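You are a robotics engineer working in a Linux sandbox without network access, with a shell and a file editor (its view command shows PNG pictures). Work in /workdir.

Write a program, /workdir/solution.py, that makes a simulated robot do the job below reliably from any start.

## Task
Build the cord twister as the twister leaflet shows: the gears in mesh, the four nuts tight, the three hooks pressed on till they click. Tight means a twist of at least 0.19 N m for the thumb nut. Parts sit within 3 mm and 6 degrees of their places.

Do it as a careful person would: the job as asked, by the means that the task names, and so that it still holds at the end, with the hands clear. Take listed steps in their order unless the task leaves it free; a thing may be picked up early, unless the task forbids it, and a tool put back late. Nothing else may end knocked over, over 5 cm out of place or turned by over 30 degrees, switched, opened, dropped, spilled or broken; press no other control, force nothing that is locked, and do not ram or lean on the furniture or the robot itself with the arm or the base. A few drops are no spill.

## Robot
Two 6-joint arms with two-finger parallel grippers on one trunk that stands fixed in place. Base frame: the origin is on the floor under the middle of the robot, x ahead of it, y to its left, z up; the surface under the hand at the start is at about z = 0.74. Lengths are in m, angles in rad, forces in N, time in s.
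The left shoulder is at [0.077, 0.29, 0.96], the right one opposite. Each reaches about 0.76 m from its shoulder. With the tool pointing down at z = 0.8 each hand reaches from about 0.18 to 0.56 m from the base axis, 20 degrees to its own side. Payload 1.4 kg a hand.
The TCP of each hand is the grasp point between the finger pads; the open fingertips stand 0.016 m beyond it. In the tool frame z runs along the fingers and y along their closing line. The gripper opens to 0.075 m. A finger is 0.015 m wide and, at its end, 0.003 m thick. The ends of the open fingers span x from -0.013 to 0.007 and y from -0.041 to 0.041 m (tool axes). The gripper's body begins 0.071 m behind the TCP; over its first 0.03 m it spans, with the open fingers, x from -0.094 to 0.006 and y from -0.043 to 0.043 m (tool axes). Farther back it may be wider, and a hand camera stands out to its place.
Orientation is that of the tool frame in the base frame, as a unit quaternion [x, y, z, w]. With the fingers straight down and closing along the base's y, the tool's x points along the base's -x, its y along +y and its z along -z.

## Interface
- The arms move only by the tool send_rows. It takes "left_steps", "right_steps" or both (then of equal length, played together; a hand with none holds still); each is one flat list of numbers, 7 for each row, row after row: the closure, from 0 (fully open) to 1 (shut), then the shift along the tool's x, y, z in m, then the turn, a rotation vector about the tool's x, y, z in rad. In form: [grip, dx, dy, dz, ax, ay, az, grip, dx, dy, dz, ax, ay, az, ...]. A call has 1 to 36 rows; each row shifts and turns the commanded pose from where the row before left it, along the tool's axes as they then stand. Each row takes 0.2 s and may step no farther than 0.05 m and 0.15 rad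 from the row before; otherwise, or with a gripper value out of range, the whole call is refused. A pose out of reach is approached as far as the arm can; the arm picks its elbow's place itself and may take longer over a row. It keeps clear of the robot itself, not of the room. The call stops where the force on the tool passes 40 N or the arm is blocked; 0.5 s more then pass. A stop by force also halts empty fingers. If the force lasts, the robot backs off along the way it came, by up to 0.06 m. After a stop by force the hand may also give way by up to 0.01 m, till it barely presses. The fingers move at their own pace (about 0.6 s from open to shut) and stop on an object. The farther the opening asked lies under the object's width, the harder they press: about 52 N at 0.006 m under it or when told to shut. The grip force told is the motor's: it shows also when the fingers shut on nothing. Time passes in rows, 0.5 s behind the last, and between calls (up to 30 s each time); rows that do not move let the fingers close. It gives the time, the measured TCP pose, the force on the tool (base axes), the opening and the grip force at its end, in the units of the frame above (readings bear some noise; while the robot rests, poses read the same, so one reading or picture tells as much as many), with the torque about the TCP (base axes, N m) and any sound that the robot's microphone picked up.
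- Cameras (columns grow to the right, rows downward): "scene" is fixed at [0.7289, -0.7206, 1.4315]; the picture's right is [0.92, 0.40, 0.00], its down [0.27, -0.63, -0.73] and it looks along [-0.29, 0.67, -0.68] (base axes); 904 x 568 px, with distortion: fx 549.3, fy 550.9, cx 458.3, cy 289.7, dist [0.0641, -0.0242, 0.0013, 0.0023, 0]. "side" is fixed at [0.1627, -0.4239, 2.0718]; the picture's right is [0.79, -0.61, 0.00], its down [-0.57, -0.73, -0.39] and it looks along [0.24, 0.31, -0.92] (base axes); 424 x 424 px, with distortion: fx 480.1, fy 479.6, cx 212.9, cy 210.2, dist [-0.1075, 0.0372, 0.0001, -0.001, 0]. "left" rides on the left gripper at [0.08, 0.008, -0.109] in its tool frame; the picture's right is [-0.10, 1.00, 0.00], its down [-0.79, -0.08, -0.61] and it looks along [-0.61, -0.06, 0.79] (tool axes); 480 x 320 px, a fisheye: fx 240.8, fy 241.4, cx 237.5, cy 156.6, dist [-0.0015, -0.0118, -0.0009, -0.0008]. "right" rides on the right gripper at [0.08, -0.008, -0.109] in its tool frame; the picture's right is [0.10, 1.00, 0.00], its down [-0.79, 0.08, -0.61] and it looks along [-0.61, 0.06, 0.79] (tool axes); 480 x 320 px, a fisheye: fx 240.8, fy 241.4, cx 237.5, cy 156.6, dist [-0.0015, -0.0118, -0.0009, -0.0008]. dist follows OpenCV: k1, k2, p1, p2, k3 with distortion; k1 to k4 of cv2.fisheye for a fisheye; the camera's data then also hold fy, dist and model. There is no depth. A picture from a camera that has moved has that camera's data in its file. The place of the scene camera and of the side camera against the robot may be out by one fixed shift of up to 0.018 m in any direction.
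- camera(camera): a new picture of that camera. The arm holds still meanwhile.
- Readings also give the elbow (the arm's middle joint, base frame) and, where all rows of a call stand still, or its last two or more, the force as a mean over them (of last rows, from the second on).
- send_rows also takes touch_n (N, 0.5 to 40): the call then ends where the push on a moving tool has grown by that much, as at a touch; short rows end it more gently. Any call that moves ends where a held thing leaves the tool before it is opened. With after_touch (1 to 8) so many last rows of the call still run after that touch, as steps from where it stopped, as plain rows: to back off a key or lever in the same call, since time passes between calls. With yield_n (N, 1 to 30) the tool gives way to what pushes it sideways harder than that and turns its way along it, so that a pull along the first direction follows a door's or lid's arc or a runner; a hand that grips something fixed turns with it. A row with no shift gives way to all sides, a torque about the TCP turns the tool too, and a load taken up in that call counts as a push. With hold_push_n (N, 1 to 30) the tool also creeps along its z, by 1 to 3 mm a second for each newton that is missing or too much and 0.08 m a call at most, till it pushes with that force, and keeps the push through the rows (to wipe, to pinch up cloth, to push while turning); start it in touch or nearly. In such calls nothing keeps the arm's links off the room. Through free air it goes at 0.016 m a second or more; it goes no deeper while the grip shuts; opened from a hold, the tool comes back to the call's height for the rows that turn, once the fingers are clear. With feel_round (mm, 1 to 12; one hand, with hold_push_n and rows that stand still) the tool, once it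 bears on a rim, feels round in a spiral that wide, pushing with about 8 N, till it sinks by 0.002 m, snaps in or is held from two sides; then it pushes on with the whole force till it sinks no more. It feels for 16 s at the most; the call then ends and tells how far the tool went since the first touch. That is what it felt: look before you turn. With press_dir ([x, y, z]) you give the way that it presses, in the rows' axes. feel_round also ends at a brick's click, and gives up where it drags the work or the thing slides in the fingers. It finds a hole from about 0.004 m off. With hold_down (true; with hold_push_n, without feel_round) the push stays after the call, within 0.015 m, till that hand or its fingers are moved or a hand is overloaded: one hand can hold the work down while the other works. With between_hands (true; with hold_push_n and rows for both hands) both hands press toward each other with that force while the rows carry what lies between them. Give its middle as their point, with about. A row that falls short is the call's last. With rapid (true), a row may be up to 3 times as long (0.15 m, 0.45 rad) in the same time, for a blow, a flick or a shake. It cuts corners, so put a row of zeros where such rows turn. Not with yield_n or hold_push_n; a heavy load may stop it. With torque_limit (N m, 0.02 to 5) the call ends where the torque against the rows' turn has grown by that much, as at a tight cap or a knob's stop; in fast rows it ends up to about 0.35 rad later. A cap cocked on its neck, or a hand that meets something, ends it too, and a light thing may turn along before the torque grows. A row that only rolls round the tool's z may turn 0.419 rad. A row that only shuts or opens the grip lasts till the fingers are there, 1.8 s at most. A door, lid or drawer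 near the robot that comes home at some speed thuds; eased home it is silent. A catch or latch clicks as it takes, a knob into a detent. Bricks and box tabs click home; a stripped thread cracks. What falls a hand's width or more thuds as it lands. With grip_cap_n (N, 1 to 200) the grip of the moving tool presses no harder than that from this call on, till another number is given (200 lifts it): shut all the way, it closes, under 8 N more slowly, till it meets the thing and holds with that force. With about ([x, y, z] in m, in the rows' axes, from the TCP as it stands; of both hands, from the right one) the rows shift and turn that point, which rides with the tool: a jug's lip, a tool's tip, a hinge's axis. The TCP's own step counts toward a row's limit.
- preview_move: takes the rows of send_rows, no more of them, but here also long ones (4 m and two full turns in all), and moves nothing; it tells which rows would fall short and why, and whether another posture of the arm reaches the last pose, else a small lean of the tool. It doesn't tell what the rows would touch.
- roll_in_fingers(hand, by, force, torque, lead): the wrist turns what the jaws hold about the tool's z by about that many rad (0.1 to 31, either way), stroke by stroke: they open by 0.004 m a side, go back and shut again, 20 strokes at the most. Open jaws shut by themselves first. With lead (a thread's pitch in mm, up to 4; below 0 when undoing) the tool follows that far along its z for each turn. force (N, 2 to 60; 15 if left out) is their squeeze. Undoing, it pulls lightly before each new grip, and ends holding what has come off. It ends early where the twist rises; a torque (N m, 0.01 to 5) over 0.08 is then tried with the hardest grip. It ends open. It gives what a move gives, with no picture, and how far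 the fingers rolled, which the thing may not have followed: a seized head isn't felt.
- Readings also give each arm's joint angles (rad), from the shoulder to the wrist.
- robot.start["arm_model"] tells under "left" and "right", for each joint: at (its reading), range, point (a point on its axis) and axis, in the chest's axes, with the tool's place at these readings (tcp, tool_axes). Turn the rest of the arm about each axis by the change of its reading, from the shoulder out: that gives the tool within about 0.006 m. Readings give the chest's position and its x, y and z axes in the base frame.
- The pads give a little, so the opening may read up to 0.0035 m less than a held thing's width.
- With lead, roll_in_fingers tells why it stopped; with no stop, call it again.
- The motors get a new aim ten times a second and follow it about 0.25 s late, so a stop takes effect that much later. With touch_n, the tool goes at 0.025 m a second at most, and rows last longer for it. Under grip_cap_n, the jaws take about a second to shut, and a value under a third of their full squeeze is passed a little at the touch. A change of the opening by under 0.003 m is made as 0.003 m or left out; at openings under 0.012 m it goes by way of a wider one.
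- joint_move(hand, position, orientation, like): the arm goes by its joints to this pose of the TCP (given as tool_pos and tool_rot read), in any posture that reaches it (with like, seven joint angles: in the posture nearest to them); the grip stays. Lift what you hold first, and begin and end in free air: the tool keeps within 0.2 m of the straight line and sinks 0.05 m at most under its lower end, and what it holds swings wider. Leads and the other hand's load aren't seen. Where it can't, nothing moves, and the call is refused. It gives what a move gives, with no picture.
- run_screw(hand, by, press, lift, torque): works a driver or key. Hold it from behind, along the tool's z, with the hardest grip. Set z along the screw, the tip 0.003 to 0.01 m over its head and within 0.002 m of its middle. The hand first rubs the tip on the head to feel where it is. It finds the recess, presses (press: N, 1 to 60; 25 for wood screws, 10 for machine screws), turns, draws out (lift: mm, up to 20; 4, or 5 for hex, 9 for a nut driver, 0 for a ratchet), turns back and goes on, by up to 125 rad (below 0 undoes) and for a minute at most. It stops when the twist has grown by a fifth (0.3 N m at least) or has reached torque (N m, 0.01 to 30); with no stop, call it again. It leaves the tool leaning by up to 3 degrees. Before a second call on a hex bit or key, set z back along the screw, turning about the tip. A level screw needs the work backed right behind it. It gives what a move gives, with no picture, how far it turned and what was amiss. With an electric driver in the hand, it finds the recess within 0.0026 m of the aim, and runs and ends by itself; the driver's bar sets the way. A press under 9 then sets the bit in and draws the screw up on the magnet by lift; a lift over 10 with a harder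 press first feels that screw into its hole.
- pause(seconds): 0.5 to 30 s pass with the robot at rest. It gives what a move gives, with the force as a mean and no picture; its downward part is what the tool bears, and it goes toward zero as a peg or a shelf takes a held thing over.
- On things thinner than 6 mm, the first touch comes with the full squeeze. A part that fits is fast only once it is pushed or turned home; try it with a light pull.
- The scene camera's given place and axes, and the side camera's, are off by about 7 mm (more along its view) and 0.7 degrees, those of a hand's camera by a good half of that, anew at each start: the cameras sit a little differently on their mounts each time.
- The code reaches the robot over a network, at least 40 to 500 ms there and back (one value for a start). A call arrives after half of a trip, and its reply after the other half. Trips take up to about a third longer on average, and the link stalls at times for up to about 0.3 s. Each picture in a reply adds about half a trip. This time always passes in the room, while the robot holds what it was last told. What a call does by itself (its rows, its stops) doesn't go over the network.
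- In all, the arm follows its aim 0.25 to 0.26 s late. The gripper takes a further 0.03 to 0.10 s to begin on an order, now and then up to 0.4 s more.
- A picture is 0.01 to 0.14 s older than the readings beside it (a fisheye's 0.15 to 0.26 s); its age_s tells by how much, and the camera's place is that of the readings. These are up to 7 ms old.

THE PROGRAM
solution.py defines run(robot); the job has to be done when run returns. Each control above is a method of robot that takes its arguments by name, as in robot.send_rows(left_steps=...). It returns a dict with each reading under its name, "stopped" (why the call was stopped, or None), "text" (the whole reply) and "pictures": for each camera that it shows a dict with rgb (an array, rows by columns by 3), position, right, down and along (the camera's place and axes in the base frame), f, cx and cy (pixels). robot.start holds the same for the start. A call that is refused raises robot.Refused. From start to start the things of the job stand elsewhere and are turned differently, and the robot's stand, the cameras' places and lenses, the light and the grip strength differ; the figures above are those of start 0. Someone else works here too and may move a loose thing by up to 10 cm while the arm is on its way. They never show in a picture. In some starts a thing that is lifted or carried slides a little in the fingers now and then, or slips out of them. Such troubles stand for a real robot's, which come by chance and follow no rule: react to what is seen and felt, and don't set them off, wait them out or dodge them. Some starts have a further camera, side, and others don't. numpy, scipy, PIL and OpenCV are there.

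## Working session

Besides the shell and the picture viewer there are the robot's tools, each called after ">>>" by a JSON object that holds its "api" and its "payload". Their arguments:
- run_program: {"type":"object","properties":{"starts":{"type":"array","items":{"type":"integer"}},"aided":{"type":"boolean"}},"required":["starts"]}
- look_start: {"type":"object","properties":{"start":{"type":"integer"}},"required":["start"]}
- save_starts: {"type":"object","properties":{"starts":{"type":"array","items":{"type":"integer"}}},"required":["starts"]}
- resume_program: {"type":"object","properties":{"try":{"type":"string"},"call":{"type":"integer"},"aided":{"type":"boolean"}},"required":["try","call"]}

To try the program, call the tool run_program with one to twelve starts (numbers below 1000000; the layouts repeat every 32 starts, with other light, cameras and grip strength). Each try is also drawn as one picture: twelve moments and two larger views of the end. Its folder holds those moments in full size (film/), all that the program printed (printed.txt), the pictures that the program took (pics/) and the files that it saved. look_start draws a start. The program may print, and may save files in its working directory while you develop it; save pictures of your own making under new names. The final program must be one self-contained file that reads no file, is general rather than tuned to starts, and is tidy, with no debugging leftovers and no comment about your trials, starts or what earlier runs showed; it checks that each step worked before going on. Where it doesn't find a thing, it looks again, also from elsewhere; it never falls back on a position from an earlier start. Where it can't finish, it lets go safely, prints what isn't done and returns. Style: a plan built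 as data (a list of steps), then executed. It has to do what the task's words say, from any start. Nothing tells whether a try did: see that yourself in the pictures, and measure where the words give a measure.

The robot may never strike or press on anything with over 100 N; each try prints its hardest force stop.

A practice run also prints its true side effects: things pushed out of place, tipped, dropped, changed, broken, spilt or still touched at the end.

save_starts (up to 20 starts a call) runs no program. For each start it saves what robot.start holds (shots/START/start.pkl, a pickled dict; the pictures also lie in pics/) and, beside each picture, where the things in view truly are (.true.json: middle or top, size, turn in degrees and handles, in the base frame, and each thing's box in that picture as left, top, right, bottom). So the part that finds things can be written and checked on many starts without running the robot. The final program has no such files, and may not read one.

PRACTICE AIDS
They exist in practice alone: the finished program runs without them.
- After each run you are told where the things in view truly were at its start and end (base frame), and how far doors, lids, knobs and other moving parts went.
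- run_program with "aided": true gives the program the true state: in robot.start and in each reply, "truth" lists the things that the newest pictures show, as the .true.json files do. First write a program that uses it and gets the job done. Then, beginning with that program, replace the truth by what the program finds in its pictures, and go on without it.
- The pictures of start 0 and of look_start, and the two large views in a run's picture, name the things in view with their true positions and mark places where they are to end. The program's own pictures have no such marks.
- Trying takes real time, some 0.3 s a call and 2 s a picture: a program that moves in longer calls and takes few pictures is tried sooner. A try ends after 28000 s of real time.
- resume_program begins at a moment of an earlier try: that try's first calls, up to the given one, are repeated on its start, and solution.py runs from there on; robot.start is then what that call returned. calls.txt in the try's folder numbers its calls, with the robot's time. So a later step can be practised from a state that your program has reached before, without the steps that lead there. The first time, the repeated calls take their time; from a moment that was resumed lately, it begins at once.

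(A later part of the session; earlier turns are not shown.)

```bash
cd /workdir && cat src/g_space.py src/h_calibrate.py src/i_grasp.py
```

```text
# ---------------------------------------------------------------- free space

def between(start, goal, count):
    return nudged(start, np.linspace(0, 1, count + 1)[:, None] * difference(goal, start))


def lengths(path, place, spin):
    """The lengths of a path's pieces, in units of place metres or spin radians, whichever is more."""
    steps = difference(path[1:], path[:-1])
    return np.maximum(np.linalg.norm(steps[:, :3], axis=1) / place, np.linalg.norm(steps[:, 3:], axis=1) / spin)


def clearance(balls, frames, bodies):
    """For each frame, the least gap between the balls that ride on it and the bodies."""
    points = apply(frames, balls[:, :3])
    low, high = points.min((0, 1)), points.max((0, 1))
    least = np.full(len(frames), 0.05)
    for body in bodies:
        if np.linalg.norm(body.middle - np.clip(body.middle, low, high)) < body.shape.radius + 0.1:
            near = body.distance(frames[:, :3, 3], 0.35) < 0.35
            gaps = body.distance(points[near], 0.1) - balls[:, 3]
            least[near] = np.minimum(least[near], gaps.min(1, initial=1))
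    return least


def route(hand, start, goal, bodies, least_level, room=20 * MM):
    """Waypoints from start to goal that keep the hand and its load off the bodies; None if there are none."""
    balls = hand.balls(max(hand.gap, hand.width), hand.load)

    def allowed(frames):
        return np.clip(hand.joints(frames), hand.arm.low, hand.arm.high)

    def raised(frames, level):
        lift = np.maximum(level - lowest_point(balls, frames), 0)
        return hand.frame_at(allowed(shifted(frames, np.outer(lift, UP))))

    short = np.linalg.norm(goal[:2, 3] - start[:2, 3]) < 40 * MM
    options = []
    for level in [0] * int(short) + list(np.arange(least_level, 0.97, 0.025)):
        first, last = allowed(raised(np.array([start, goal]), level))
        middle = raised(hand.frame_at(np.linspace(first, last, 3 + int(abs(last - first).max() / 0.025))), level)
        rise, sink = (between(a, b, 1 + int(lengths(np.array([a, b]), 8 * MM, 0.04)[0]))
                      for a, b in ((start, middle[0]), (middle[-1], goal)))
        path = np.concatenate([rise[:-1], middle, sink[1:]])
        gaps = clearance(balls, path, bodies)
        way = np.r_[0, np.cumsum(lengths(path, 1, 10))]
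        lack = np.minimum(room, np.minimum(gaps[0] + 0.1 * way, gaps[-1] + 0.1 * (way[-1] - way))) - gaps
        if lack.max() < 2 * MM:
            return paced(path, gaps)
        if gaps[len(rise) - 1:].min() > min(gaps[-1], 4 * MM) - 2 * MM:
            options.append((lack[len(rise) - 1:].max() + 0.02 * level, path, gaps))
    return paced(*min(options, key=lambda option: option[0])[1:]) if options else None


def paced(path, gaps):
    """Waypoints along the path, one for each row: the closer to something, the slower."""
    beats = np.r_[0, np.cumsum(lengths(path, np.clip(gaps[1:], 0.012, 0.043), 0.135))]
    at = np.interp(np.linspace(0, beats[-1], 2 + int(beats[-1])), beats, np.arange(len(path)))[1:]
    piece = np.minimum(at.astype(int), len(path) - 2)
    return nudged(path[piece], (at - piece)[:, None] * difference(path[piece + 1], path[piece]))


def viewpoints(hand, target, distances, rolls=(-80, -40, 0, 40, 80), sides=(0,)):
    """Reachable tool poses that put the target in the camera's view, with the lines of sight and their lengths."""
    sway, tilt, roll, lean, side, distance = grid(*map(np.radians, (range(-60, 61, 15), range(-20, 61, 10), rolls,
                                                                   (12, 20), sides)), distances)
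    axes = tool_axes(heading(target - hand.arm.root) + sway, tilt) @ about("z", roll)
    sights = (axes @ unit(np.c_[-np.tan(lean), np.tan(side), np.ones(len(lean))])[..., None])[..., 0]
    frames = pose(axes, target - distance[:, None] * sights - axes @ hand.mount[:3, 3])
    reached = hand.margin(frames) > 0.08
    return frames[reached], sights[reached], distance[reached]


def view_costs(sights, distances, elevation):
    return distances / 0.07 + abs(np.arcsin(-sights[:, 2]) - elevation) / (14 * DEG)


def lowest_point(balls, frames):
    return (frames[:, 2, 3:] + frames[:, 2, :3] @ balls[:, :3].T - balls[:, 3]).min(1)

# ---------------------------------------------------------------- calibration

def find_base(shot):
    """The base as this shot alone places it, found by its brown bushes on green; None if it is not seen."""
    red, green, blue = np.moveaxis(shot.image, -1, 0)
    brown = ((red - green) / (red + green + blue + 20) > 0.05) & (red > 1.3 * blue)
    plate = (green > 1.08 * red) & (green > 0.92 * blue)
    count, labels, stats, centres = cv2.connectedComponentsWithStats(brown.astype(np.uint8))
    spots = []
    for k in range(1, count):
        if 12 < stats[k, 4] < 1500:
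            inner, outer = (cv2.dilate(np.uint8(labels == k), np.ones((n, n), np.uint8)) for n in (5, 9))
            if plate[outer > inner].mean() > 0.4:
                spots.append(centres[k])
    if len(spots) < 4:
        return None
    spots = shot.on_level(spots, PLATE_LEVEL + 8 * MM)
    found = []
    for centre in spots:
        arms = spots[np.argsort(np.linalg.norm(spots - centre, axis=1))[1:4]] - centre
        star = np.mean(np.exp(3j * heading(arms)))
        if abs(star) > 0.8 and np.all(abs(np.linalg.norm(arms, axis=1) - SHAFT_CIRCLE * MM) < 10 * MM):
            for yaw in np.angle(star) / 3 + np.radians([0, 120, 240]):
                guess = pose(about("z", yaw), [*centre[:2], PLATE_LEVEL])
                rough = Body(BASE, guess, spread(10 * MM, 3 * DEG))
                body = fit(rough, [shot], sigmas=(5, 4, 3, 2, 1.5, 1, 1))
                found.append((shot.match(body)[0], body))
    score, body = max(found, key=lambda entry: entry[0], default=(0, None))
    return body if score > 0.3 else None


def calibrate(hands, views, base):
    """Finds the joint offsets, the camera mounts and the base's pose that agree with all views of the base.

    views holds, for each hand, pairs of a shot and the base's pose and doubt as that shot placed it.
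    """
    mounts = [find_mount(hand, [shot for shot, _ in seen]) for hand, seen in zip(hands, views)]
    records = []
    for hand, seen in zip(hands, views):
        for shot, body in seen:
            hand.place_shot(shot)
            doubt = body.doubt + spread(0.5 * MM, 0.12 * DEG)
            records.append((hand, hand.arm.joints(shot.reading), inverse(shot.frame) @ body.frame,
                            np.linalg.cholesky(np.linalg.inv(doubt)).T))

    def adopt(x):
        for hand, (mount, _), own in zip(hands, mounts, x[4:].reshape(2, 15)):
            hand.offsets, hand.stand, hand.mount = own[:6], own[6:9], nudged(mount, own[9:])
        return nudged(base.frame, [*x[:3], 0, 0, x[3]])

    def view_misses(x):
        frame = adopt(x)
        return np.array([weight @ difference(hand.frame_at(joints) @ hand.mount @ seen, frame)
                         for hand, joints, seen, weight in records])

    arm_doubt = np.diag(np.r_[np.radians([0.6, 0.8, 0.8, 2.5, 2.5, 2.5]), 8 * MM, 2 * MM, 1 * MM] ** 2)
    known = np.linalg.inv(block_diag(np.diag(np.r_[0.1, 0.1, 0.3 * MM, 1] ** 2),
                                     arm_doubt, mounts[0][1], arm_doubt, mounts[1][1]))
    x = np.zeros(len(known))
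    for scale in (100, 30, 10, 5, 4, 4):
        misses, slopes = jacobian(view_misses, x)
        weights = 1 / (1 + (misses ** 2).sum(1) / scale ** 2)
        x = x - np.linalg.solve(known + np.einsum("v,vij,vik->jk", weights, slopes, slopes),
                                known @ x + np.einsum("v,vij,vi->j", weights, slopes, misses))
    return Body(BASE, adopt(x), spread(0.7 * MM, 0.15 * DEG)), np.linalg.norm(view_misses(x), axis=1)


def consensus(bases):
    """The upright pose that most sightings of the base agree on."""
    frames = np.array([body.frame for body in bases])
    yaws = heading(frames[:, :3, 0])
    yaw = yaws[abs(wrap(yaws[:, None] - yaws)).sum(1).argmin()]
    alike = abs(wrap(yaws - yaw)) < 10 * DEG
    place = [*np.median(frames[alike, :2, 3], 0), PLATE_LEVEL]
    return Body(BASE, pose(about("z", yaw + np.median(wrap(yaws[alike] - yaw))), place))

# ---------------------------------------------------------------- grasps

SPARE_GAP = 10 * MM
FLIPPED = about("x", np.pi)


def pad_contact(points):
    """Which points (x, y, z in the tool's axes) lie between the finger pads."""
    x, z = points[..., 0] / MM, points[..., 2] / MM
    return (z < 15.5) & (z > -14) & (x < 6) & (x > np.interp(-z, -FINGER_CUTS[:, 0], FINGER_CUTS[:, 1]) + 1)


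class Kind:
    """A kind of part, of which the kit has count.

    It shows on the chart's layer colour, at the height over the bench. holds are the round sections (bottom, top,
    diameter) that the fingers may pinch. tilts are those at which it lies on a flat top, leans those at which it may
    lean on an edge. rests maps the tilts at which it may be let go to the tilts at which it then lies. teeth is how
    often its outline repeats in a turn, 0 if it is round. meshes tells that its turn matters, and flips that both
    ends are alike.
    """

    def __init__(self, name, count, shape, colour, height, holds, tilts, leans=(), rests=(), teeth=0, meshes=False,
                 flips=False):
        self.name, self.count, self.shape, self.colour, self.height = name, count, shape, colour, height * MM
        self.tilts, self.leans, self.rests = tilts, leans, dict(rests)
        self.teeth, self.meshes, self.flips = teeth, meshes, flips
        self.core = np.mean(holds[0][:2]) * MM * UP
        tables = [self.pinches(*np.array(hold) * MM) for hold in holds]
        self.grasps, self.widths, self.flaws = (np.concatenate(column) for column in zip(*tables))

    def pinches(self, bottom, top, width):
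        """Tool poses in the part's axes that close along its y, with their widths and what each lacks in hold."""
        pads = np.array([(-4, 0, 0), (-2, 0, 5), (0, 0, 9), (0, 0, 12.5)]) * MM
        heights = np.linspace(bottom + 2 * MM, top - 2 * MM, 2 + int((top - bottom) / (7 * MM)))
        tilt, pad, height = grid(np.radians(np.arange(-180, 180, 5)), np.arange(len(pads)), heights)
        axes = tool_axes(0, tilt)
        grasps = pose(axes, np.outer(height, UP) - (axes @ pads[pad][..., None])[..., 0])
        line = apply(inverse(grasps), np.outer(np.arange(bottom + 0.25 * MM, top, 0.5 * MM), UP))
        errors = 1.5 * MM * np.array([(1, 0, 0), (-1, 0, 0), (0, 0, 1), (0, 0, -1)])
        contact = np.min([pad_contact(line + error).sum(1) for error in errors], 0) * 0.5 * MM
        free = clearance(hand_balls(width + 4 * MM), grasps, [Body(self.shape, pose())])
        good = (contact > 1.9 * MM) & (free > 1.5 * MM)
        ahead = np.min([clearance(hand_balls(width + SPARE_GAP), shifted(grasps, 3 * MM * grasps[:, :3, :3] @ error),
                                  [Body(self.shape, pose())]) for error in unit(errors[:3])], 0)
        flaws = (1.5 * np.clip(1 - contact / (10 * MM), 0, 1) ** 2 + 0.5 * (pad == 3) + 0.1 * (pad == 2)
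                 + 0.4 * np.clip(1 - ahead / (2 * MM), 0, 1))
        return grasps[good], np.full(good.sum(), width), flaws[good]


class Stances:
    """The ways in which the hands can hold a part at any of the given frames, each with a cost.

    The costs first count reach and height alone; check adds the nearness of obstacles.
    """

    def __init__(self, hands, kind, frames, grasps, widths):
        self.hands, self.kind, self.frames = hands, kind, frames
        rise = frames[:, 2, :3] @ grasps[:, :3, :3].transpose(2, 1, 0)
        at, grasp = np.nonzero((rise[2] < -0.15) & (rise[0] < 0.7) & (abs(rise[1]) < 0.55))
        floors = np.minimum(apply(frames, kind.shape.skin)[..., 2].min(1), MAT_LEVEL).clip(TABLE_LEVEL)
        columns = []
        for k, hand in enumerate(hands):
            balls = hand.balls(20 * MM)
            balls = balls[ConvexHull(balls[:, :3]).vertices]
            for piece in np.array_split(np.arange(len(at)), 1 + len(at) // 20000):
                tools = frames[at[piece]] @ grasps[grasp[piece]]
                margin = hand.margin(tools)
                heights = tools[:, 2, 3:] + tools[:, 2, :3] @ balls[:, :3].T - balls[:, 3]
                room = np.minimum(heights.min(1) - TABLE_LEVEL, heights[:, balls[:, 2] > 0].min(1) - floors[at[piece]])
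                good = (margin > 0.02) & (room > LEAST_ROOM)
                tools, piece = tools[good], piece[good]
                cost = (np.clip(1 - margin[good] / 0.4, 0, 1) ** 2 + 0.6 * (1 + tools[:, 2, 2])
                        + 2 * abs(tools[:, 2, 1]) + 0.05 * abs(hand.joints(tools)[:, 5]))
                columns.append((np.full(len(piece), k), at[piece], grasp[piece], tools, cost, crowding(room[good])))
        self.hand, self.at, self.grasp, self.tools, self.plain, crowded = map(np.concatenate, zip(*columns))
        self.widths, self.cost = widths[self.grasp], self.plain + crowded
        self.checked, self.ways = np.zeros(len(self.cost), bool), np.tile(UP, (len(self.cost), 1))

    def check(self, chosen, obstacles):
        """Finds the way in and out of the chosen stances, straight up or along the fingers, and their true costs."""
        own = [Body(self.kind.shape, pose())]
        for k, width in set(zip(self.hand[chosen], self.widths[chosen])):
            these = chosen[(self.hand[chosen] == k) & (self.widths[chosen] == width)]
            hand, tools = self.hands[k], self.tools[these]
            balls, bodies = hand.balls(width + SPARE_GAP), obstacles(hand)
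            to_part = inverse(self.frames[self.at[these]])

            def scrapes(ways):
                return np.any([clearance(balls, to_part @ shifted(tools, s * MM * ways), own) < 1.5 * MM
                               for s in (6, 14, 24)], 0)

            ways = np.where(scrapes(UP)[:, None], -tools[:, :3, 2], UP)
            path = [tools, shifted(tools, 15 * MM * UP), shifted(tools, HOVER * ways)]
            room = np.min([clearance(balls, frames, bodies) - extra * MM for frames, extra in zip(path, (0, 1, 3))], 0)
            blocked = (room < LEAST_ROOM) | scrapes(ways) | (hand.margin(path[2]) < 0.01)
            self.cost[these] = np.where(blocked, np.inf, self.plain[these] + crowding(room))
            self.checked[these], self.ways[these] = True, ways


HOVER, LEAST_ROOM = 35 * MM, 1.5 * MM


def crowding(room):
    return 2 * np.clip(1 - room / (6 * MM), 0, 1) ** 2


def spins(frame, start=0.0):
    return frame @ pose(about("z", start + np.radians(np.arange(0, 360, 10))))


def laid_on(shape, axes, spot):
    """The frame with these axes in which the shape stands on the spot."""
    middle, lowest = axes @ shape.middle, (shape.skin @ axes[2]).min()
    return pose(axes, spot - [middle[0], middle[1], lowest])


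def resting_frames(kind, spot):
    """Frames in which the part may be let go on the spot, and a label of the pose that each one ends in."""
    frames, labels = [], []
    for (tilt, rest), sign, yaw in itertools.product(kind.rests.items(), (1, -1), range(0, 360, 20)):
        if tilt or sign > 0:
            frames.append(laid_on(kind.shape, about("z", yaw * DEG) @ about("y", sign * tilt * DEG), spot))
            labels.append((*spot, rest, (yaw + 90 - 90 * sign) % 360 if rest % 180 else 0))
    return frames, labels


class Move:
    """One pick and put: the hand, its pose and way out at either end, and the part's frame at the far end."""

    def __init__(self, part, stances, pick, put, final, cost):
        self.hand, self.width = stances.hands[stances.hand[pick]], stances.widths[pick]
        self.pick, self.put, self.final, self.cost = stances.tools[pick], stances.tools[put], final, cost
        self.pick_way, self.put_way = stances.ways[pick], stances.ways[put]
        self.goal = self.put @ inverse(self.pick) @ part.frame


def plan_move(hands, part, goals, spots, obstacles):
    """The first move of the cheapest chain that takes the part to a goal, setting it down on spots if need be.

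    goals are pairs of a frame and a cost. The search runs over poses of the part and grasps, linked by stances.
    """
    kind, axes = part.kind, part.frame[:3, :3]
    level = np.arctan2(-axes[2, 1], -axes[2, 0]) if abs(axes[2, 2]) < 0.99 else 0.0
    ends = [(frame, cost) for frame, cost in goals] + [(flipped(f, kind), cost) for f, cost in goals if kind.flips]
    frames = [spins(frame, level) for frame in [part.frame] + [frame for frame, _ in ends]]
    extra = np.repeat([0] + [cost for _, cost in ends], 36)
    places = [0] * 36 + [1] * 36 * len(ends)
    phases = list(np.arange(len(places)) % (36 // np.gcd(36, kind.teeth))) if kind.meshes else [0] * len(places)
    names = {}
    for spot in spots:
        resting, labels = resting_frames(kind, spot)
        frames.append(np.array(resting).reshape(-1, 4, 4))
        places += [names.setdefault(label, 2 + len(names)) for label in labels]
    stances = Stances(hands, kind, np.concatenate(frames), kind.grasps, kind.widths)
    padding = np.zeros(len(places) - len(extra), int)
    place, extra, phase = (np.r_[column, padding][stances.at] for column in (places, extra, phases))
    _, grasp = np.unique((phase * 2 + stances.hand) * len(kind.grasps) + stances.grasp, return_inverse=True)
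    flaws = kind.flaws[stances.grasp]

    def least(index, values):
        found = np.full(max(len(names) + 2, index.max(initial=0) + 1), np.inf)
        np.minimum.at(found, index, values)
        return found

    def spread_from(source, leave, arrive):
        """Least costs from the source pose to each stance's pose and grasp."""
        at_pose = np.where(np.arange(len(names) + 2) == source, 0, np.inf)
        for _ in range(3 if spots else 1):
            in_hand = least(grasp, at_pose[place] + leave)
            at_pose = np.minimum(at_pose, least(place, in_hand[grasp] + arrive))
        return at_pose[place], in_hand[grasp]

    for _ in range(200):
        picks = np.where(place == 1, np.inf, stances.cost + flaws + 3 * (place > 1))
        puts = np.where(place == 0, np.inf, stances.cost + extra)
        before_pick, before_put = spread_from(0, picks, puts)
        after_put, after_pick = spread_from(1, puts, picks)
        through = np.minimum(before_pick + picks + after_pick, before_put + puts + after_put)
        best = through.min(initial=np.inf)
        if np.isinf(best):
            return None
        if np.all(stances.checked[through < best + 1e-6]):
            pick = np.where(place == 0, picks + after_pick, np.inf).argmin()
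            put = np.where(grasp == grasp[pick], puts + after_put, np.inf).argmin()
            return Move(part, stances, pick, put, place[put] == 1, best)
        waiting = np.flatnonzero(~stances.checked & np.isfinite(through))
        stances.check(waiting[np.argsort(through[waiting])[:150]], obstacles)
    return None


def flipped(frame, kind):
    return frame @ pose(FLIPPED, 2 * kind.shape.middle[2] * UP)


DRIVE = Kind("drive gear", 1, DRIVE_GEAR, "red", 30, [(43.2, 54.5, 15.8), (54.5, 68, 7.4), (34, 43.2, 53.5)],
             (0, 54, 133), (40, 68, 106, 120), {54: 54, 40: 54, 70: 54}, teeth=20)
PINION = Kind("small gear", 3, SMALL_GEAR, "detail", 16, [(20.8, 32.2, 15.8), (32.2, 50, 7.4)],
              (0, 39, 115), (25, 55, 98, 128), {39: 39, 55: 39}, teeth=12, meshes=True)
SLEEVE = Kind("spacer", 4, SPACER, "dark", 14, [(0, 35.5, 15.8)],
              (0, 90), (74,), {0: 0, 90: 90, 180: 180}, flips=True)
THUMB_NUT = Kind("thumb nut", 4, NUT, "yellow", 8, [(6, 14, 24.8)],
                 (0, 46, 90, 180), (14, 30, 60, 75, 110, 135, 160), {0: 0, 12: 0, 50: 50, 65: 50, 90: 90, 100: 90})
STRAND_HOOK = Kind("hook", 3, HOOK, "detail", 8, [(0, 17, 17.4)],
                   (0, 90), (55, 73, 107), {0: 0, 12: 0, 90: 90}, teeth=1)
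LID = Kind("cover", 1, COVER, "yellow", 12, [(4, 22.5, 21.6)], (0,), rests={0: 0}, teeth=1, meshes=True)
KINDS = (LID, DRIVE, PINION, THUMB_NUT, SLEEVE, STRAND_HOOK)


class Part(Body):
    """A part of the kit. seat is where it has been fitted, and unsure tells that it may have moved."""

    def __init__(self, kind, frame, doubt):
        super().__init__(kind.shape, frame, doubt)
        self.kind, self.seat, self.unsure = kind, None, False
```

```bash
cd /workdir && cat src/j_find.py src/k_cell.py src/l_finder.py
```

```text
# ---------------------------------------------------------------- finding parts

CELL = 2 * MM
BENCH = np.array([(-244, -470), (240, 470)]) * MM


def tones(rgb):
    """Brightness (as a logarithm), yellowness and redness of colours."""
    red, green, blue = np.moveaxis(rgb, -1, 0)
    total = red + green + blue + 25
    return np.stack([np.log(total), (green - blue) / total, (red - green) / total], -1)


def blurred(image, sigma):
    return cv2.GaussianBlur(np.asarray(image, np.float32), (0, 0), sigma / CELL)


def bench_level(base, points):
    """The height of the mat or the table under the points."""
    local = apply(inverse(base.frame), points)[..., :2]
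    return np.where(((local > MAT.low[:2]) & (local < MAT.high[:2])).all(-1), MAT_LEVEL, TABLE_LEVEL)


class Chart:
    """The bench as seen from above, merged from several shots, at a height over it.

    Its layers tell how much detail, darkness, yellow and red each cell has beyond the bench around it.
    """

    def __init__(self, base, shots, screens, height):
        x, y = np.meshgrid(*[np.arange(low, high, CELL) for low, high in BENCH.T], indexing="ij")
        self.points = apply(base.frame, np.dstack([x, y, 0 * x]).reshape(-1, 3)).reshape(x.shape + (3,))
        self.points[..., 2] = bench_level(base, self.points) + height
        coarse = self.points[1::3, 1::3]
        total, self.weight = np.zeros(x.shape + (4,)), np.zeros(x.shape)
        for shot in shots:
            rays = coarse.reshape(-1, 3) - shot.eye
            behind = shot.eye + rays * (1 - height / rays[:, 2:])
            seen = shot.shows(behind, screens, grown=3 * MM) & (apply(inverse(base.frame), behind)[:, 0] > TABLE.low[0])
            seen = cv2.resize(np.float32(seen).reshape(coarse.shape[:2]), x.shape[::-1]) > 0.5
            if seen.any():
                rays = self.points - shot.eye
                weight = seen * np.clip(blurred(seen, 4 * MM) * 2.5 - 1.2, 0, 1) * rays[..., 2] ** 2 / (rays * rays).sum(-1) ** 2.5
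                total += weight[..., None] * self.measure(tones(shot.sample(shot.pixels(self.points))), seen)
                self.weight += weight
        self.layer = dict(zip(("detail", "dark", "yellow", "red"), np.moveaxis(total, -1, 0) / (self.weight + 3)))

    @staticmethod
    def measure(tone, seen):
        def mean(values, sigma):
            return blurred(values * seen[..., None], sigma) / (blurred(seen, sigma)[..., None] + 0.02)

        smooth = mean(tone, 3 * MM)
        across, down = np.gradient(tone[..., 0])
        xx, xy, yy = np.moveaxis(mean(np.dstack([across * across, across * down, down * down]), 5 * MM), -1, 0)
        detail = np.sqrt(np.maximum((xx + yy) / 2 - np.hypot((xx - yy) / 2, xy), 0))
        dark = mean(tone, 30 * MM)[..., 0] - smooth[..., 0]
        return np.dstack([detail, dark, smooth[..., 1:] - np.median(tone[seen][:, 1:], 0)])

    def places(self, kind):
        """Places that look like a part of the kind, the likeliest first."""
        layer, (size, least) = self.layer[kind.colour], LOOKS[kind.colour]
        if kind is LID:
            layer, size, least = np.minimum(layer, 0.1), 40 * MM, 0.04
        plain = np.clip(1.5 - np.hypot(self.layer["yellow"], self.layer["red"]) / 0.1, 0, 1)
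        layer = blurred(layer * (plain if kind.colour in ("dark", "detail") else 1), size)
        top = cv2.dilate(layer, cv2.getStructuringElement(cv2.MORPH_ELLIPSE, (2 * int(20 * MM / CELL) + 1,) * 2))
        cells = np.argwhere((layer >= top) & (layer > least))
        return [self.points[cell] for cell in sorted(map(tuple, cells), key=lambda cell: -layer[cell])]

    def cloth(self):
        """The blue-green cloth as a body, if it is on the chart."""
        teal = cv2.erode(np.uint8(self.layer["red"] < -0.1), np.ones((7, 7), np.uint8))
        count, labels, stats, _ = cv2.connectedComponentsWithStats(teal)
        if count < 2 or stats[1:, 4].max() < 100:
            return []
        rim = self.points[labels == 1 + stats[1:, 4].argmax()][:, :2] / MM
        return [Body(Shape(hulls=[[(x, y, z) for x, y in rim[ConvexHull(rim).vertices] for z in (0, 55)]]),
                     pose(place=TABLE_LEVEL * UP))]


# For each layer of the chart: the size of a part's mark on it, and the least height of that mark.
LOOKS = {"red": (12 * MM, 0.06), "yellow": (4 * MM, 0.07), "dark": (4 * MM, 0.3), "detail": (5 * MM, 0.03)}


def find_leaflet(base, shots):
    """The leaflet's body, from the step in brightness along its foot and its sides."""
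    slope = unit(LEAFLET.corners[0][1] - LEAFLET.corners[0][0])
    foot = np.outer(np.linspace(-0.15, 0.15, 16), [0, 1, 0])
    sides = np.vstack([np.outer(np.linspace(0.02, 0.12, 6), slope) + [0, y, 0] for y in (-0.212, 0.212)])

    def best(frames, edge, inward):
        total = 0
        for shot in shots:
            points = apply(frames, np.vstack([edge + 7 * MM * inward, edge - 7 * MM * inward])).reshape(-1, 3)
            light = tones(shot.sample(shot.pixels(points).reshape(len(frames), -1, 2)))[..., 0].reshape(len(frames), 2, -1)
            seen = shot.shows(points).reshape(light.shape).all(1)
            total = total + (np.clip(light[:, 0] - light[:, 1], -0.4, 0.4) * seen).sum(1)
        return frames[total.argmax()]

    ahead, yaw = grid(np.arange(-34, 50, 3) * MM, np.radians(np.arange(-10, 11, 2)))
    frame = best(base.frame @ pose(about("z", yaw), LEAFLET_PLACE + np.outer(ahead, [1, 0, 0])), foot, slope)
    along = frame @ pose(place=np.outer(np.arange(-60, 61, 3) * MM, [0, 1, 0]))
    return Body(LEAFLET, best(along, sides, -np.sign(sides) * [0, 1, 0]))


def attitudes(tilt):
    """Rotations that give a part's axis the tilt (in degrees), with headings all round."""
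    count = 1 + int(22 * abs(np.sin(tilt * DEG)))
    return about("z", np.arange(count) * 2 * np.pi / count) @ about("y", tilt * DEG)


def colour_fits(kind, shot, body):
    """Whether the picture has the kind's colour where the body is."""
    inner = apply(body.frame, 0.3 * body.shape.middle + 0.7 * body.shape.skin)
    around = body.middle + ring_marks(0, 0, 0, body.shape.radius + 8 * MM, 4 * MM)[:, :3]
    light, yellow, red = np.moveaxis(tones(shot.sample(shot.pixels(inner)))
                                     - np.median(tones(shot.sample(shot.pixels(around))), 0), -1, 0)
    share = {"red": red > 0.1, "yellow": (yellow > 0.05) & (red < 2 * yellow), "dark": light < -0.5,
             "detail": (np.hypot(yellow, red) < 0.1) & (light > -0.9)}[kind.colour].mean()
    return share > 0.4


def follow(kind, body, shots, others):
    """The body after matching it in the shots, which may disagree a little, and how well it fits them."""
    for shot in shots + shots:
        body = track(Body(body.shape, body.frame, body.doubt + spread(3 * MM, 1 * DEG)), shot, others)[0]
    scores = [track(Body(body.shape, body.frame, spread(3 * MM, 0.5 * DEG)), shot, others)[1] for shot in shots]
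    return body, np.mean(scores) * any(colour_fits(kind, shot, body) for shot in shots)


def identify(kind, place, level, shots, others):
    """The pose of a part of the kind that rests on the level near the place, and how well it fits the shots."""
    shape = kind.shape
    doubt = spread(np.array([1, 1, 0.3]) * np.clip(0.3 * shape.radius, 6 * MM, 12 * MM), 7 * DEG)
    others = [b for b in others if b.distance(place[None], 0.15)[0] < 0.15]

    def rough(frame):
        return sum(shot.slide(Body(shape, frame, doubt), others)[1] for shot in shots)

    guesses = []
    for tilt in kind.tilts + kind.leans:
        frames, flaw = [laid_on(shape, axes, np.r_[place[:2], level]) for axes in attitudes(tilt)], 0.04 * (tilt in kind.leans)
        scores = np.array([rough(frame) for frame in frames]) - 2 * flaw
        guesses += [(score + (score == scores.max() and not flaw), frame, flaw) for score, frame in zip(scores, frames)]
    guesses = [guess[1:] for guess in sorted(guesses, key=lambda guess: -guess[0])[:10]]
    count = {0: 1, 1: 60 if kind is LID else 8}.get(kind.teeth, 3)
    twists = pose(about("z", np.arange(count) * 2 * np.pi / max(kind.teeth, 1) / count))
    results = []
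    for frame, flaw in guesses:
        for twisted in sorted(frame @ twists, key=rough, reverse=True)[:max(1, 6 // len(guesses))]:
            body, score = follow(kind, Body(shape, twisted, doubt), shots, others)
            results.append((body, score - flaw))
    return max(results, key=lambda result: result[1])

# ---------------------------------------------------------------- the work cell

class Cell:
    """The two hands and what is known about the bench. level is the height that the hands travel and look above."""

    def __init__(self, robot):
        self.robot = robot
        self.hands = [Hand(robot, "left"), Hand(robot, "right")]
        self.fixtures = [Body(STAND, pose()), Body(TABLE, pose(place=(0.4, 0, PLATE_LEVEL)))]
        self.base, self.parts, self.survey = None, [], []
        self.level = HIGH_LEVEL

    def obstacles(self, hand, skip=()):
        other = self.hands[hand is self.hands[0]]
        idle = Body(IDLE_HAND, self.rest_pose(other))
        return [b for b in self.fixtures + self.parts + [idle] if not any(b is s for s in skip)]

    def others(self, *skip):
        """The bodies on the bench that may hide something."""
        return [b for b in self.fixtures[3:] + self.parts if not any(b is s for s in skip)]

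    def rest_pose(self, hand):
        return pose(tool_axes(0.5 * np.sign(hand.arm.root[1]), 0), hand.arm.root * [0, 1.42, 0] + [0.28, 0, 0.98])

    def travel(self, hand, goal, rest=2):
        """Takes the hand through free air to the goal, with the other one out of the way."""
        other = self.hands[hand is self.hands[0]]
        if np.linalg.norm(difference(other.aim, self.rest_pose(other))[:3]) > 0.02:
            self.park(other)
        self.move(hand, goal, rest)

    def park(self, hand):
        self.move(hand, self.rest_pose(hand), 1)

    def move(self, hand, goal, rest):
        for patience in (1, 2, 5):
            path = route(hand, hand.aim, hand.within_reach(goal), self.obstacles(hand), self.level)
            if path is None:
                raise Trouble(f"the {hand.side} hand finds no free way")
            stopped = hand.play(path, rest=rest)
            if not stopped and lengths(np.array([hand.frame, hand.aim]), 5 * MM, 1.1 * DEG)[0] < patience:
                return
            if stopped not in (None, "out of reach"):
                break
            hand.anchor()
        raise Trouble(f"the {hand.side} hand did not get to its place: {stopped or 'it lags behind'}")

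    def look_from(self, hand, frame):
        self.travel(hand, frame, rest=3)
        return hand.look()

    def overview(self, stations):
        """Pictures of the bench from camera stations (x, y on the hand's own side, tilt)."""
        shots = []
        for hand in self.hands:
            for x, y, tilt in stations:
                eye = np.array([x, y * np.sign(hand.arm.root[1]), 1.06])
                axes = tool_axes(0.3 * heading(eye - hand.arm.root), tilt * DEG)
                nearer = np.outer(np.arange(0, 0.5, 0.05), (hand.arm.root - eye) * [1, 1, 0])
                frames = pose(axes, eye + nearer - axes @ hand.mount[:3, 3])
                shots.append(self.look_from(hand, frames[np.argmax(hand.margin(frames) > 0.1)]))
        self.survey += shots
        return shots

    def set_base(self, base):
        self.base = base
        self.fixtures[1:] = [Body(shape, base.frame) for shape in (TABLE, MAT, STOPS, RACK, RAILS)]
        self.fixtures += [base, Body(LEAFLET, base.frame @ pose(place=LEAFLET_PLACE - [30 * MM, 0, 0]))]

    def find_station(self):
        """Finds the base and calibrates both arms on it."""
        for hand in self.hands:
            hand.anchor()
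        for stations in OVERVIEWS:
            found = [body for body in map(find_base, self.overview(stations)) if body]
            if found:
                break
        else:
            raise Trouble("the base is nowhere to be seen")
        self.set_base(consensus(found))
        views = [self.base_views(hand) for hand in self.hands[::-1]][::-1]
        base, misses = calibrate(self.hands, views, consensus([body for seen in views for _, body in seen]))
        if np.median(misses) > 8:
            raise Trouble("the views of the base do not agree")
        self.set_base(base)
        for shot in self.survey:
            shot.hand.place_shot(shot)
        self.fixtures[-1] = find_leaflet(base, self.survey)

    def base_views(self, hand, count=8):
        """Sightings of the base from postures that differ as much as they can."""
        frames, sights, distances = viewpoints(hand, self.base.frame[:3, 3], np.arange(0.21, 0.46, 0.04))
        balls = hand.balls(OPENING)
        cost = np.where(lowest_point(balls, frames) > HIGH_LEVEL + 0.015, view_costs(sights, distances, 60 * DEG), np.inf)
        frames = frames[np.argsort(cost)[:max(60, np.sum(cost < cost.min() + 1.6))]]
        frames = frames[clearance(balls, frames, self.obstacles(hand)) > 35 * MM]
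        joints, chosen = hand.joints(frames), [0]
        while len(chosen) < min(2 * count, len(frames)):
            apart = np.linalg.norm((joints[:, None] - joints[chosen]) * [2, 1, 1, 1, 1, 0.5], axis=2)
            chosen.append(int(apart.min(1).argmax()))
        seen = []
        for k in sorted(chosen[:count], key=lambda k: joints[k, 5]) + chosen[count:]:
            if len(seen) < count:
                self.survey.append(self.look_from(hand, frames[k]))
                body = find_base(self.survey[-1])
                seen += [(self.survey[-1], body)] if body else []
        if len(seen) < 4:
            raise Trouble(f"the {hand.side} camera does not make out the base")
        return seen

    def look_at(self, target, distance, elevation=55, unlike=(), skip=()):
        """A picture of the target from a clear viewpoint, at about the distance and elevation asked for.

        unlike are earlier shots whose line of sight is to be avoided, and skip bodies that may hide the target.
        """
        options = []
        probes = target + box(*np.array([(-10, -10, -2), (10, 10, 6)]) * MM)
        for hand in self.hands:
            frames, sights, distances = viewpoints(hand, target, distance + np.arange(0, 0.3, 0.03), sides=(-20, 0, 20))
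            balls, bodies = hand.balls(OPENING, hand.load), self.obstacles(hand)
            cost = view_costs(sights, distances, elevation * DEG) + 0.15 * abs(hand.joints(frames) - hand.joints(hand.aim)).sum(1)
            for shot in unlike:
                cost += 3 * np.clip(1 - np.arccos(np.clip(sights @ unit(target - shot.eye), -1, 1)) / (40 * DEG), 0, 1)
            order = np.argsort(np.where(lowest_point(balls, frames) > self.level, cost, np.inf))[:600]
            screens = [b for b in self.others(*skip) if b.distance(target[None], 0.1)[0] < 0.1]
            free = (k for piece in np.array_split(order, 10) if len(piece)
                    for k in piece[clearance(balls, frames[piece], bodies) > 18 * MM])
            for k in itertools.islice(free, 60):
                hidden = np.any([b.hides(target - distances[k] * sights[k], probes) for b in screens], 0)
                options.append((cost[k] + 6 * np.mean(hidden), hand, frames[k]))
                if not np.any(hidden):
                    break
        if not options:
            raise Trouble("no camera can be brought to look there")
        _, hand, frame = min(options, key=lambda option: option[0])
        return self.look_from(hand, frame)


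LOW_LEVEL, HIGH_LEVEL = 0.806, 0.85
IDLE_HAND = Shape(hulls=[box((-110, -50, -290), (20, 50, 16)), box((0, -25, -130), (100, 25, -90))])
OVERVIEWS = [[(0.22, 0.38, -12), (0.40, 0.40, 12), (0.40, 0.12, 12), (0.22, 0.12, -12)],
             [(0.25, 0.25, -10), (0.33, 0.50, 0), (0.46, 0.27, 22), (0.33, 0.02, 5)]]


# ---------------------------------------------------------------- taking stock

SWEEP = [(-170, 300), (100, 300), (140, 170), (140, 50), (-170, 80), (-170, -80), (140, -50), (140, -170), (20, -330),
         (-170, -320)]
LEAST_FIT, GOOD_FIT = 0.3, 0.43


class Finder(Cell):
    """Finds the loose parts: first their places on a chart of the bench, then their poses from close by."""

    def missing(self, kind):
        known = self.parts + [hand.part for hand in self.hands if hand.part]
        return kind.count - sum(part.kind is kind for part in known)

    def beware(self):
        """Keeps the hands above the height that the parts not yet found may have."""
        self.level = HIGH_LEVEL if self.missing(DRIVE) or self.missing(PINION) else LOW_LEVEL

    def on_bench(self, places, z):
        return apply(self.base.frame, np.c_[places, np.full(len(places), z)] * MM)

    def sweep(self, targets, elevation):
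        return [self.look_at(target, 0.24, elevation) for target in targets]

    def take_stock(self):
        self.beware()
        self.survey += self.sweep(self.on_bench(SWEEP, -30), 75)
        self.fixtures += Chart(self.base, self.survey, self.others(), 20 * MM).cloth()
        for kind in KINDS:
            homes = self.on_bench(RACK_HOLES, 0) if kind is PINION else []
            self.search(kind, self.survey, homes)
        self.survey = []
        for kind in KINDS:
            self.find_again(kind)

    def find_again(self, kind, place=None):
        """Finds the missing parts of the kind, around the place or else anywhere on the bench."""
        self.beware()
        if place is not None:
            self.search(kind, self.sweep(place + 70 * MM * ring_marks(0, 0, 0, 1)[::3, :3], 70))
        for elevation in (75, 55):
            if self.missing(kind):
                self.search(kind, self.sweep(self.on_bench(SWEEP + [(0, 0)], -30), elevation))
        if self.missing(kind):
            raise Trouble(f"a {kind.name} is nowhere to be seen")

    def search(self, kind, shots, homes=()):
        for home in homes:
            self.examine(kind, home)
        if self.missing(kind):
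            screens = [body for body in self.fixtures[:1] + self.others() if (kind, body.shape) != (LID, RAILS)]
            chart = Chart(self.base, shots, screens, kind.height)
            for place in chart.places(kind)[:self.missing(kind) + 3]:
                taken = any(np.linalg.norm(part.middle[:2] - place[:2]) < 16 * MM for part in self.parts)
                if self.missing(kind) and not taken:
                    self.examine(kind, place)

    def supports(self, kind, place):
        """The heights of what a part of the kind may rest on at the place, the likeliest first."""
        if kind is PINION and np.linalg.norm((self.on_bench(RACK_HOLES, 0) - place)[:, :2], axis=1).min() < 10 * MM:
            return [PLATE_LEVEL - 4 * MM]
        levels = [PLATE_LEVEL + RAILS.high[2]] if kind is LID else []
        for body in self.fixtures + self.parts:
            if body.shape in (TABLE, MAT, RACK, BASE, COVER):
                slab, local = body.shape.corners[0], apply(inverse(body.frame), place)
                if np.all((local > slab.min(0))[:2] & (local < slab.max(0))[:2]):
                    levels.append(body.frame[2, 3] + slab[:, 2].max())
        return sorted(levels or [TABLE_LEVEL], reverse=True)[:1 + (kind is LID)]

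    def examine(self, kind, place, last=None):
        """Looks at the place from two sides, and notes the part of the kind there. last is a frame it may have."""
        levels = self.supports(kind, place)
        target = np.r_[place[:2], levels[0] + kind.height]
        distance, shots = max(0.16, 0.11 + 1.5 * kind.shape.radius), []
        guesses = [] if last is None else [last]
        for count in (2, 3):
            while len(shots) < count:
                shots.append(self.look_at(target, distance, unlike=shots))
            found = [follow(kind, Body(kind.shape, frame, spread(4 * MM, 5 * DEG)), shots, self.others()) for frame in guesses]
            for level in levels:
                if all(score < GOOD_FIT for _, score in found[len(guesses):]):
                    found.append(identify(kind, np.r_[target[:2], level + kind.height], level, shots, self.others()))
            body, score = max(found, key=lambda entry: entry[1])
            if not 0.6 * LEAST_FIT < score < GOOD_FIT:
                break
            guesses, target = [body.frame], body.middle
        if score < LEAST_FIT or any(np.linalg.norm(part.middle - body.middle) < 10 * MM for part in self.parts):
            return False
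        self.parts.append(self.settled(kind, body))
        self.beware()
        return True

    def settled(self, kind, body):
        """The part at the body's pose, laid on what bears it."""
        axis, frame, lean = body.frame[:3, 2], body.frame, 4 * DEG
        tilt = min(np.radians(kind.tilts), key=lambda tilt: abs(tilt - np.arccos(axis[2])))
        if abs(tilt - np.arccos(axis[2])) < 7 * DEG:
            flat = np.r_[np.sin(tilt) * unit(axis[:2]), np.cos(tilt)]
            frame, lean = swung(frame, body.middle, align(axis, flat)), 0.7 * DEG
        skin = apply(frame, kind.shape.skin)
        feet = skin if lean > DEG else [np.r_[apply(frame, kind.core)[:2], skin[:, 2].min()]]
        sink = [min(foot[2] - np.array(self.supports(kind, foot)), key=abs) for foot in feet]
        spin = np.outer(frame[:3, 2], frame[:3, 2]) * (5 * DEG) ** 2
        doubt = spread(np.array([3, 3, 3.5]) * MM, [lean, lean, 3 * DEG]) + block_diag(np.zeros((3, 3)), spin)
        return Part(kind, shifted(frame, -min(sink) * (abs(min(sink)) < 8 * MM) * UP), doubt)

    def look_anew(self, part):
        """Finds a part that may have moved."""
        self.parts.remove(part)
        self.beware()
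        if not self.examine(part.kind, part.middle, part.frame):
            self.find_again(part.kind, part.middle)
```

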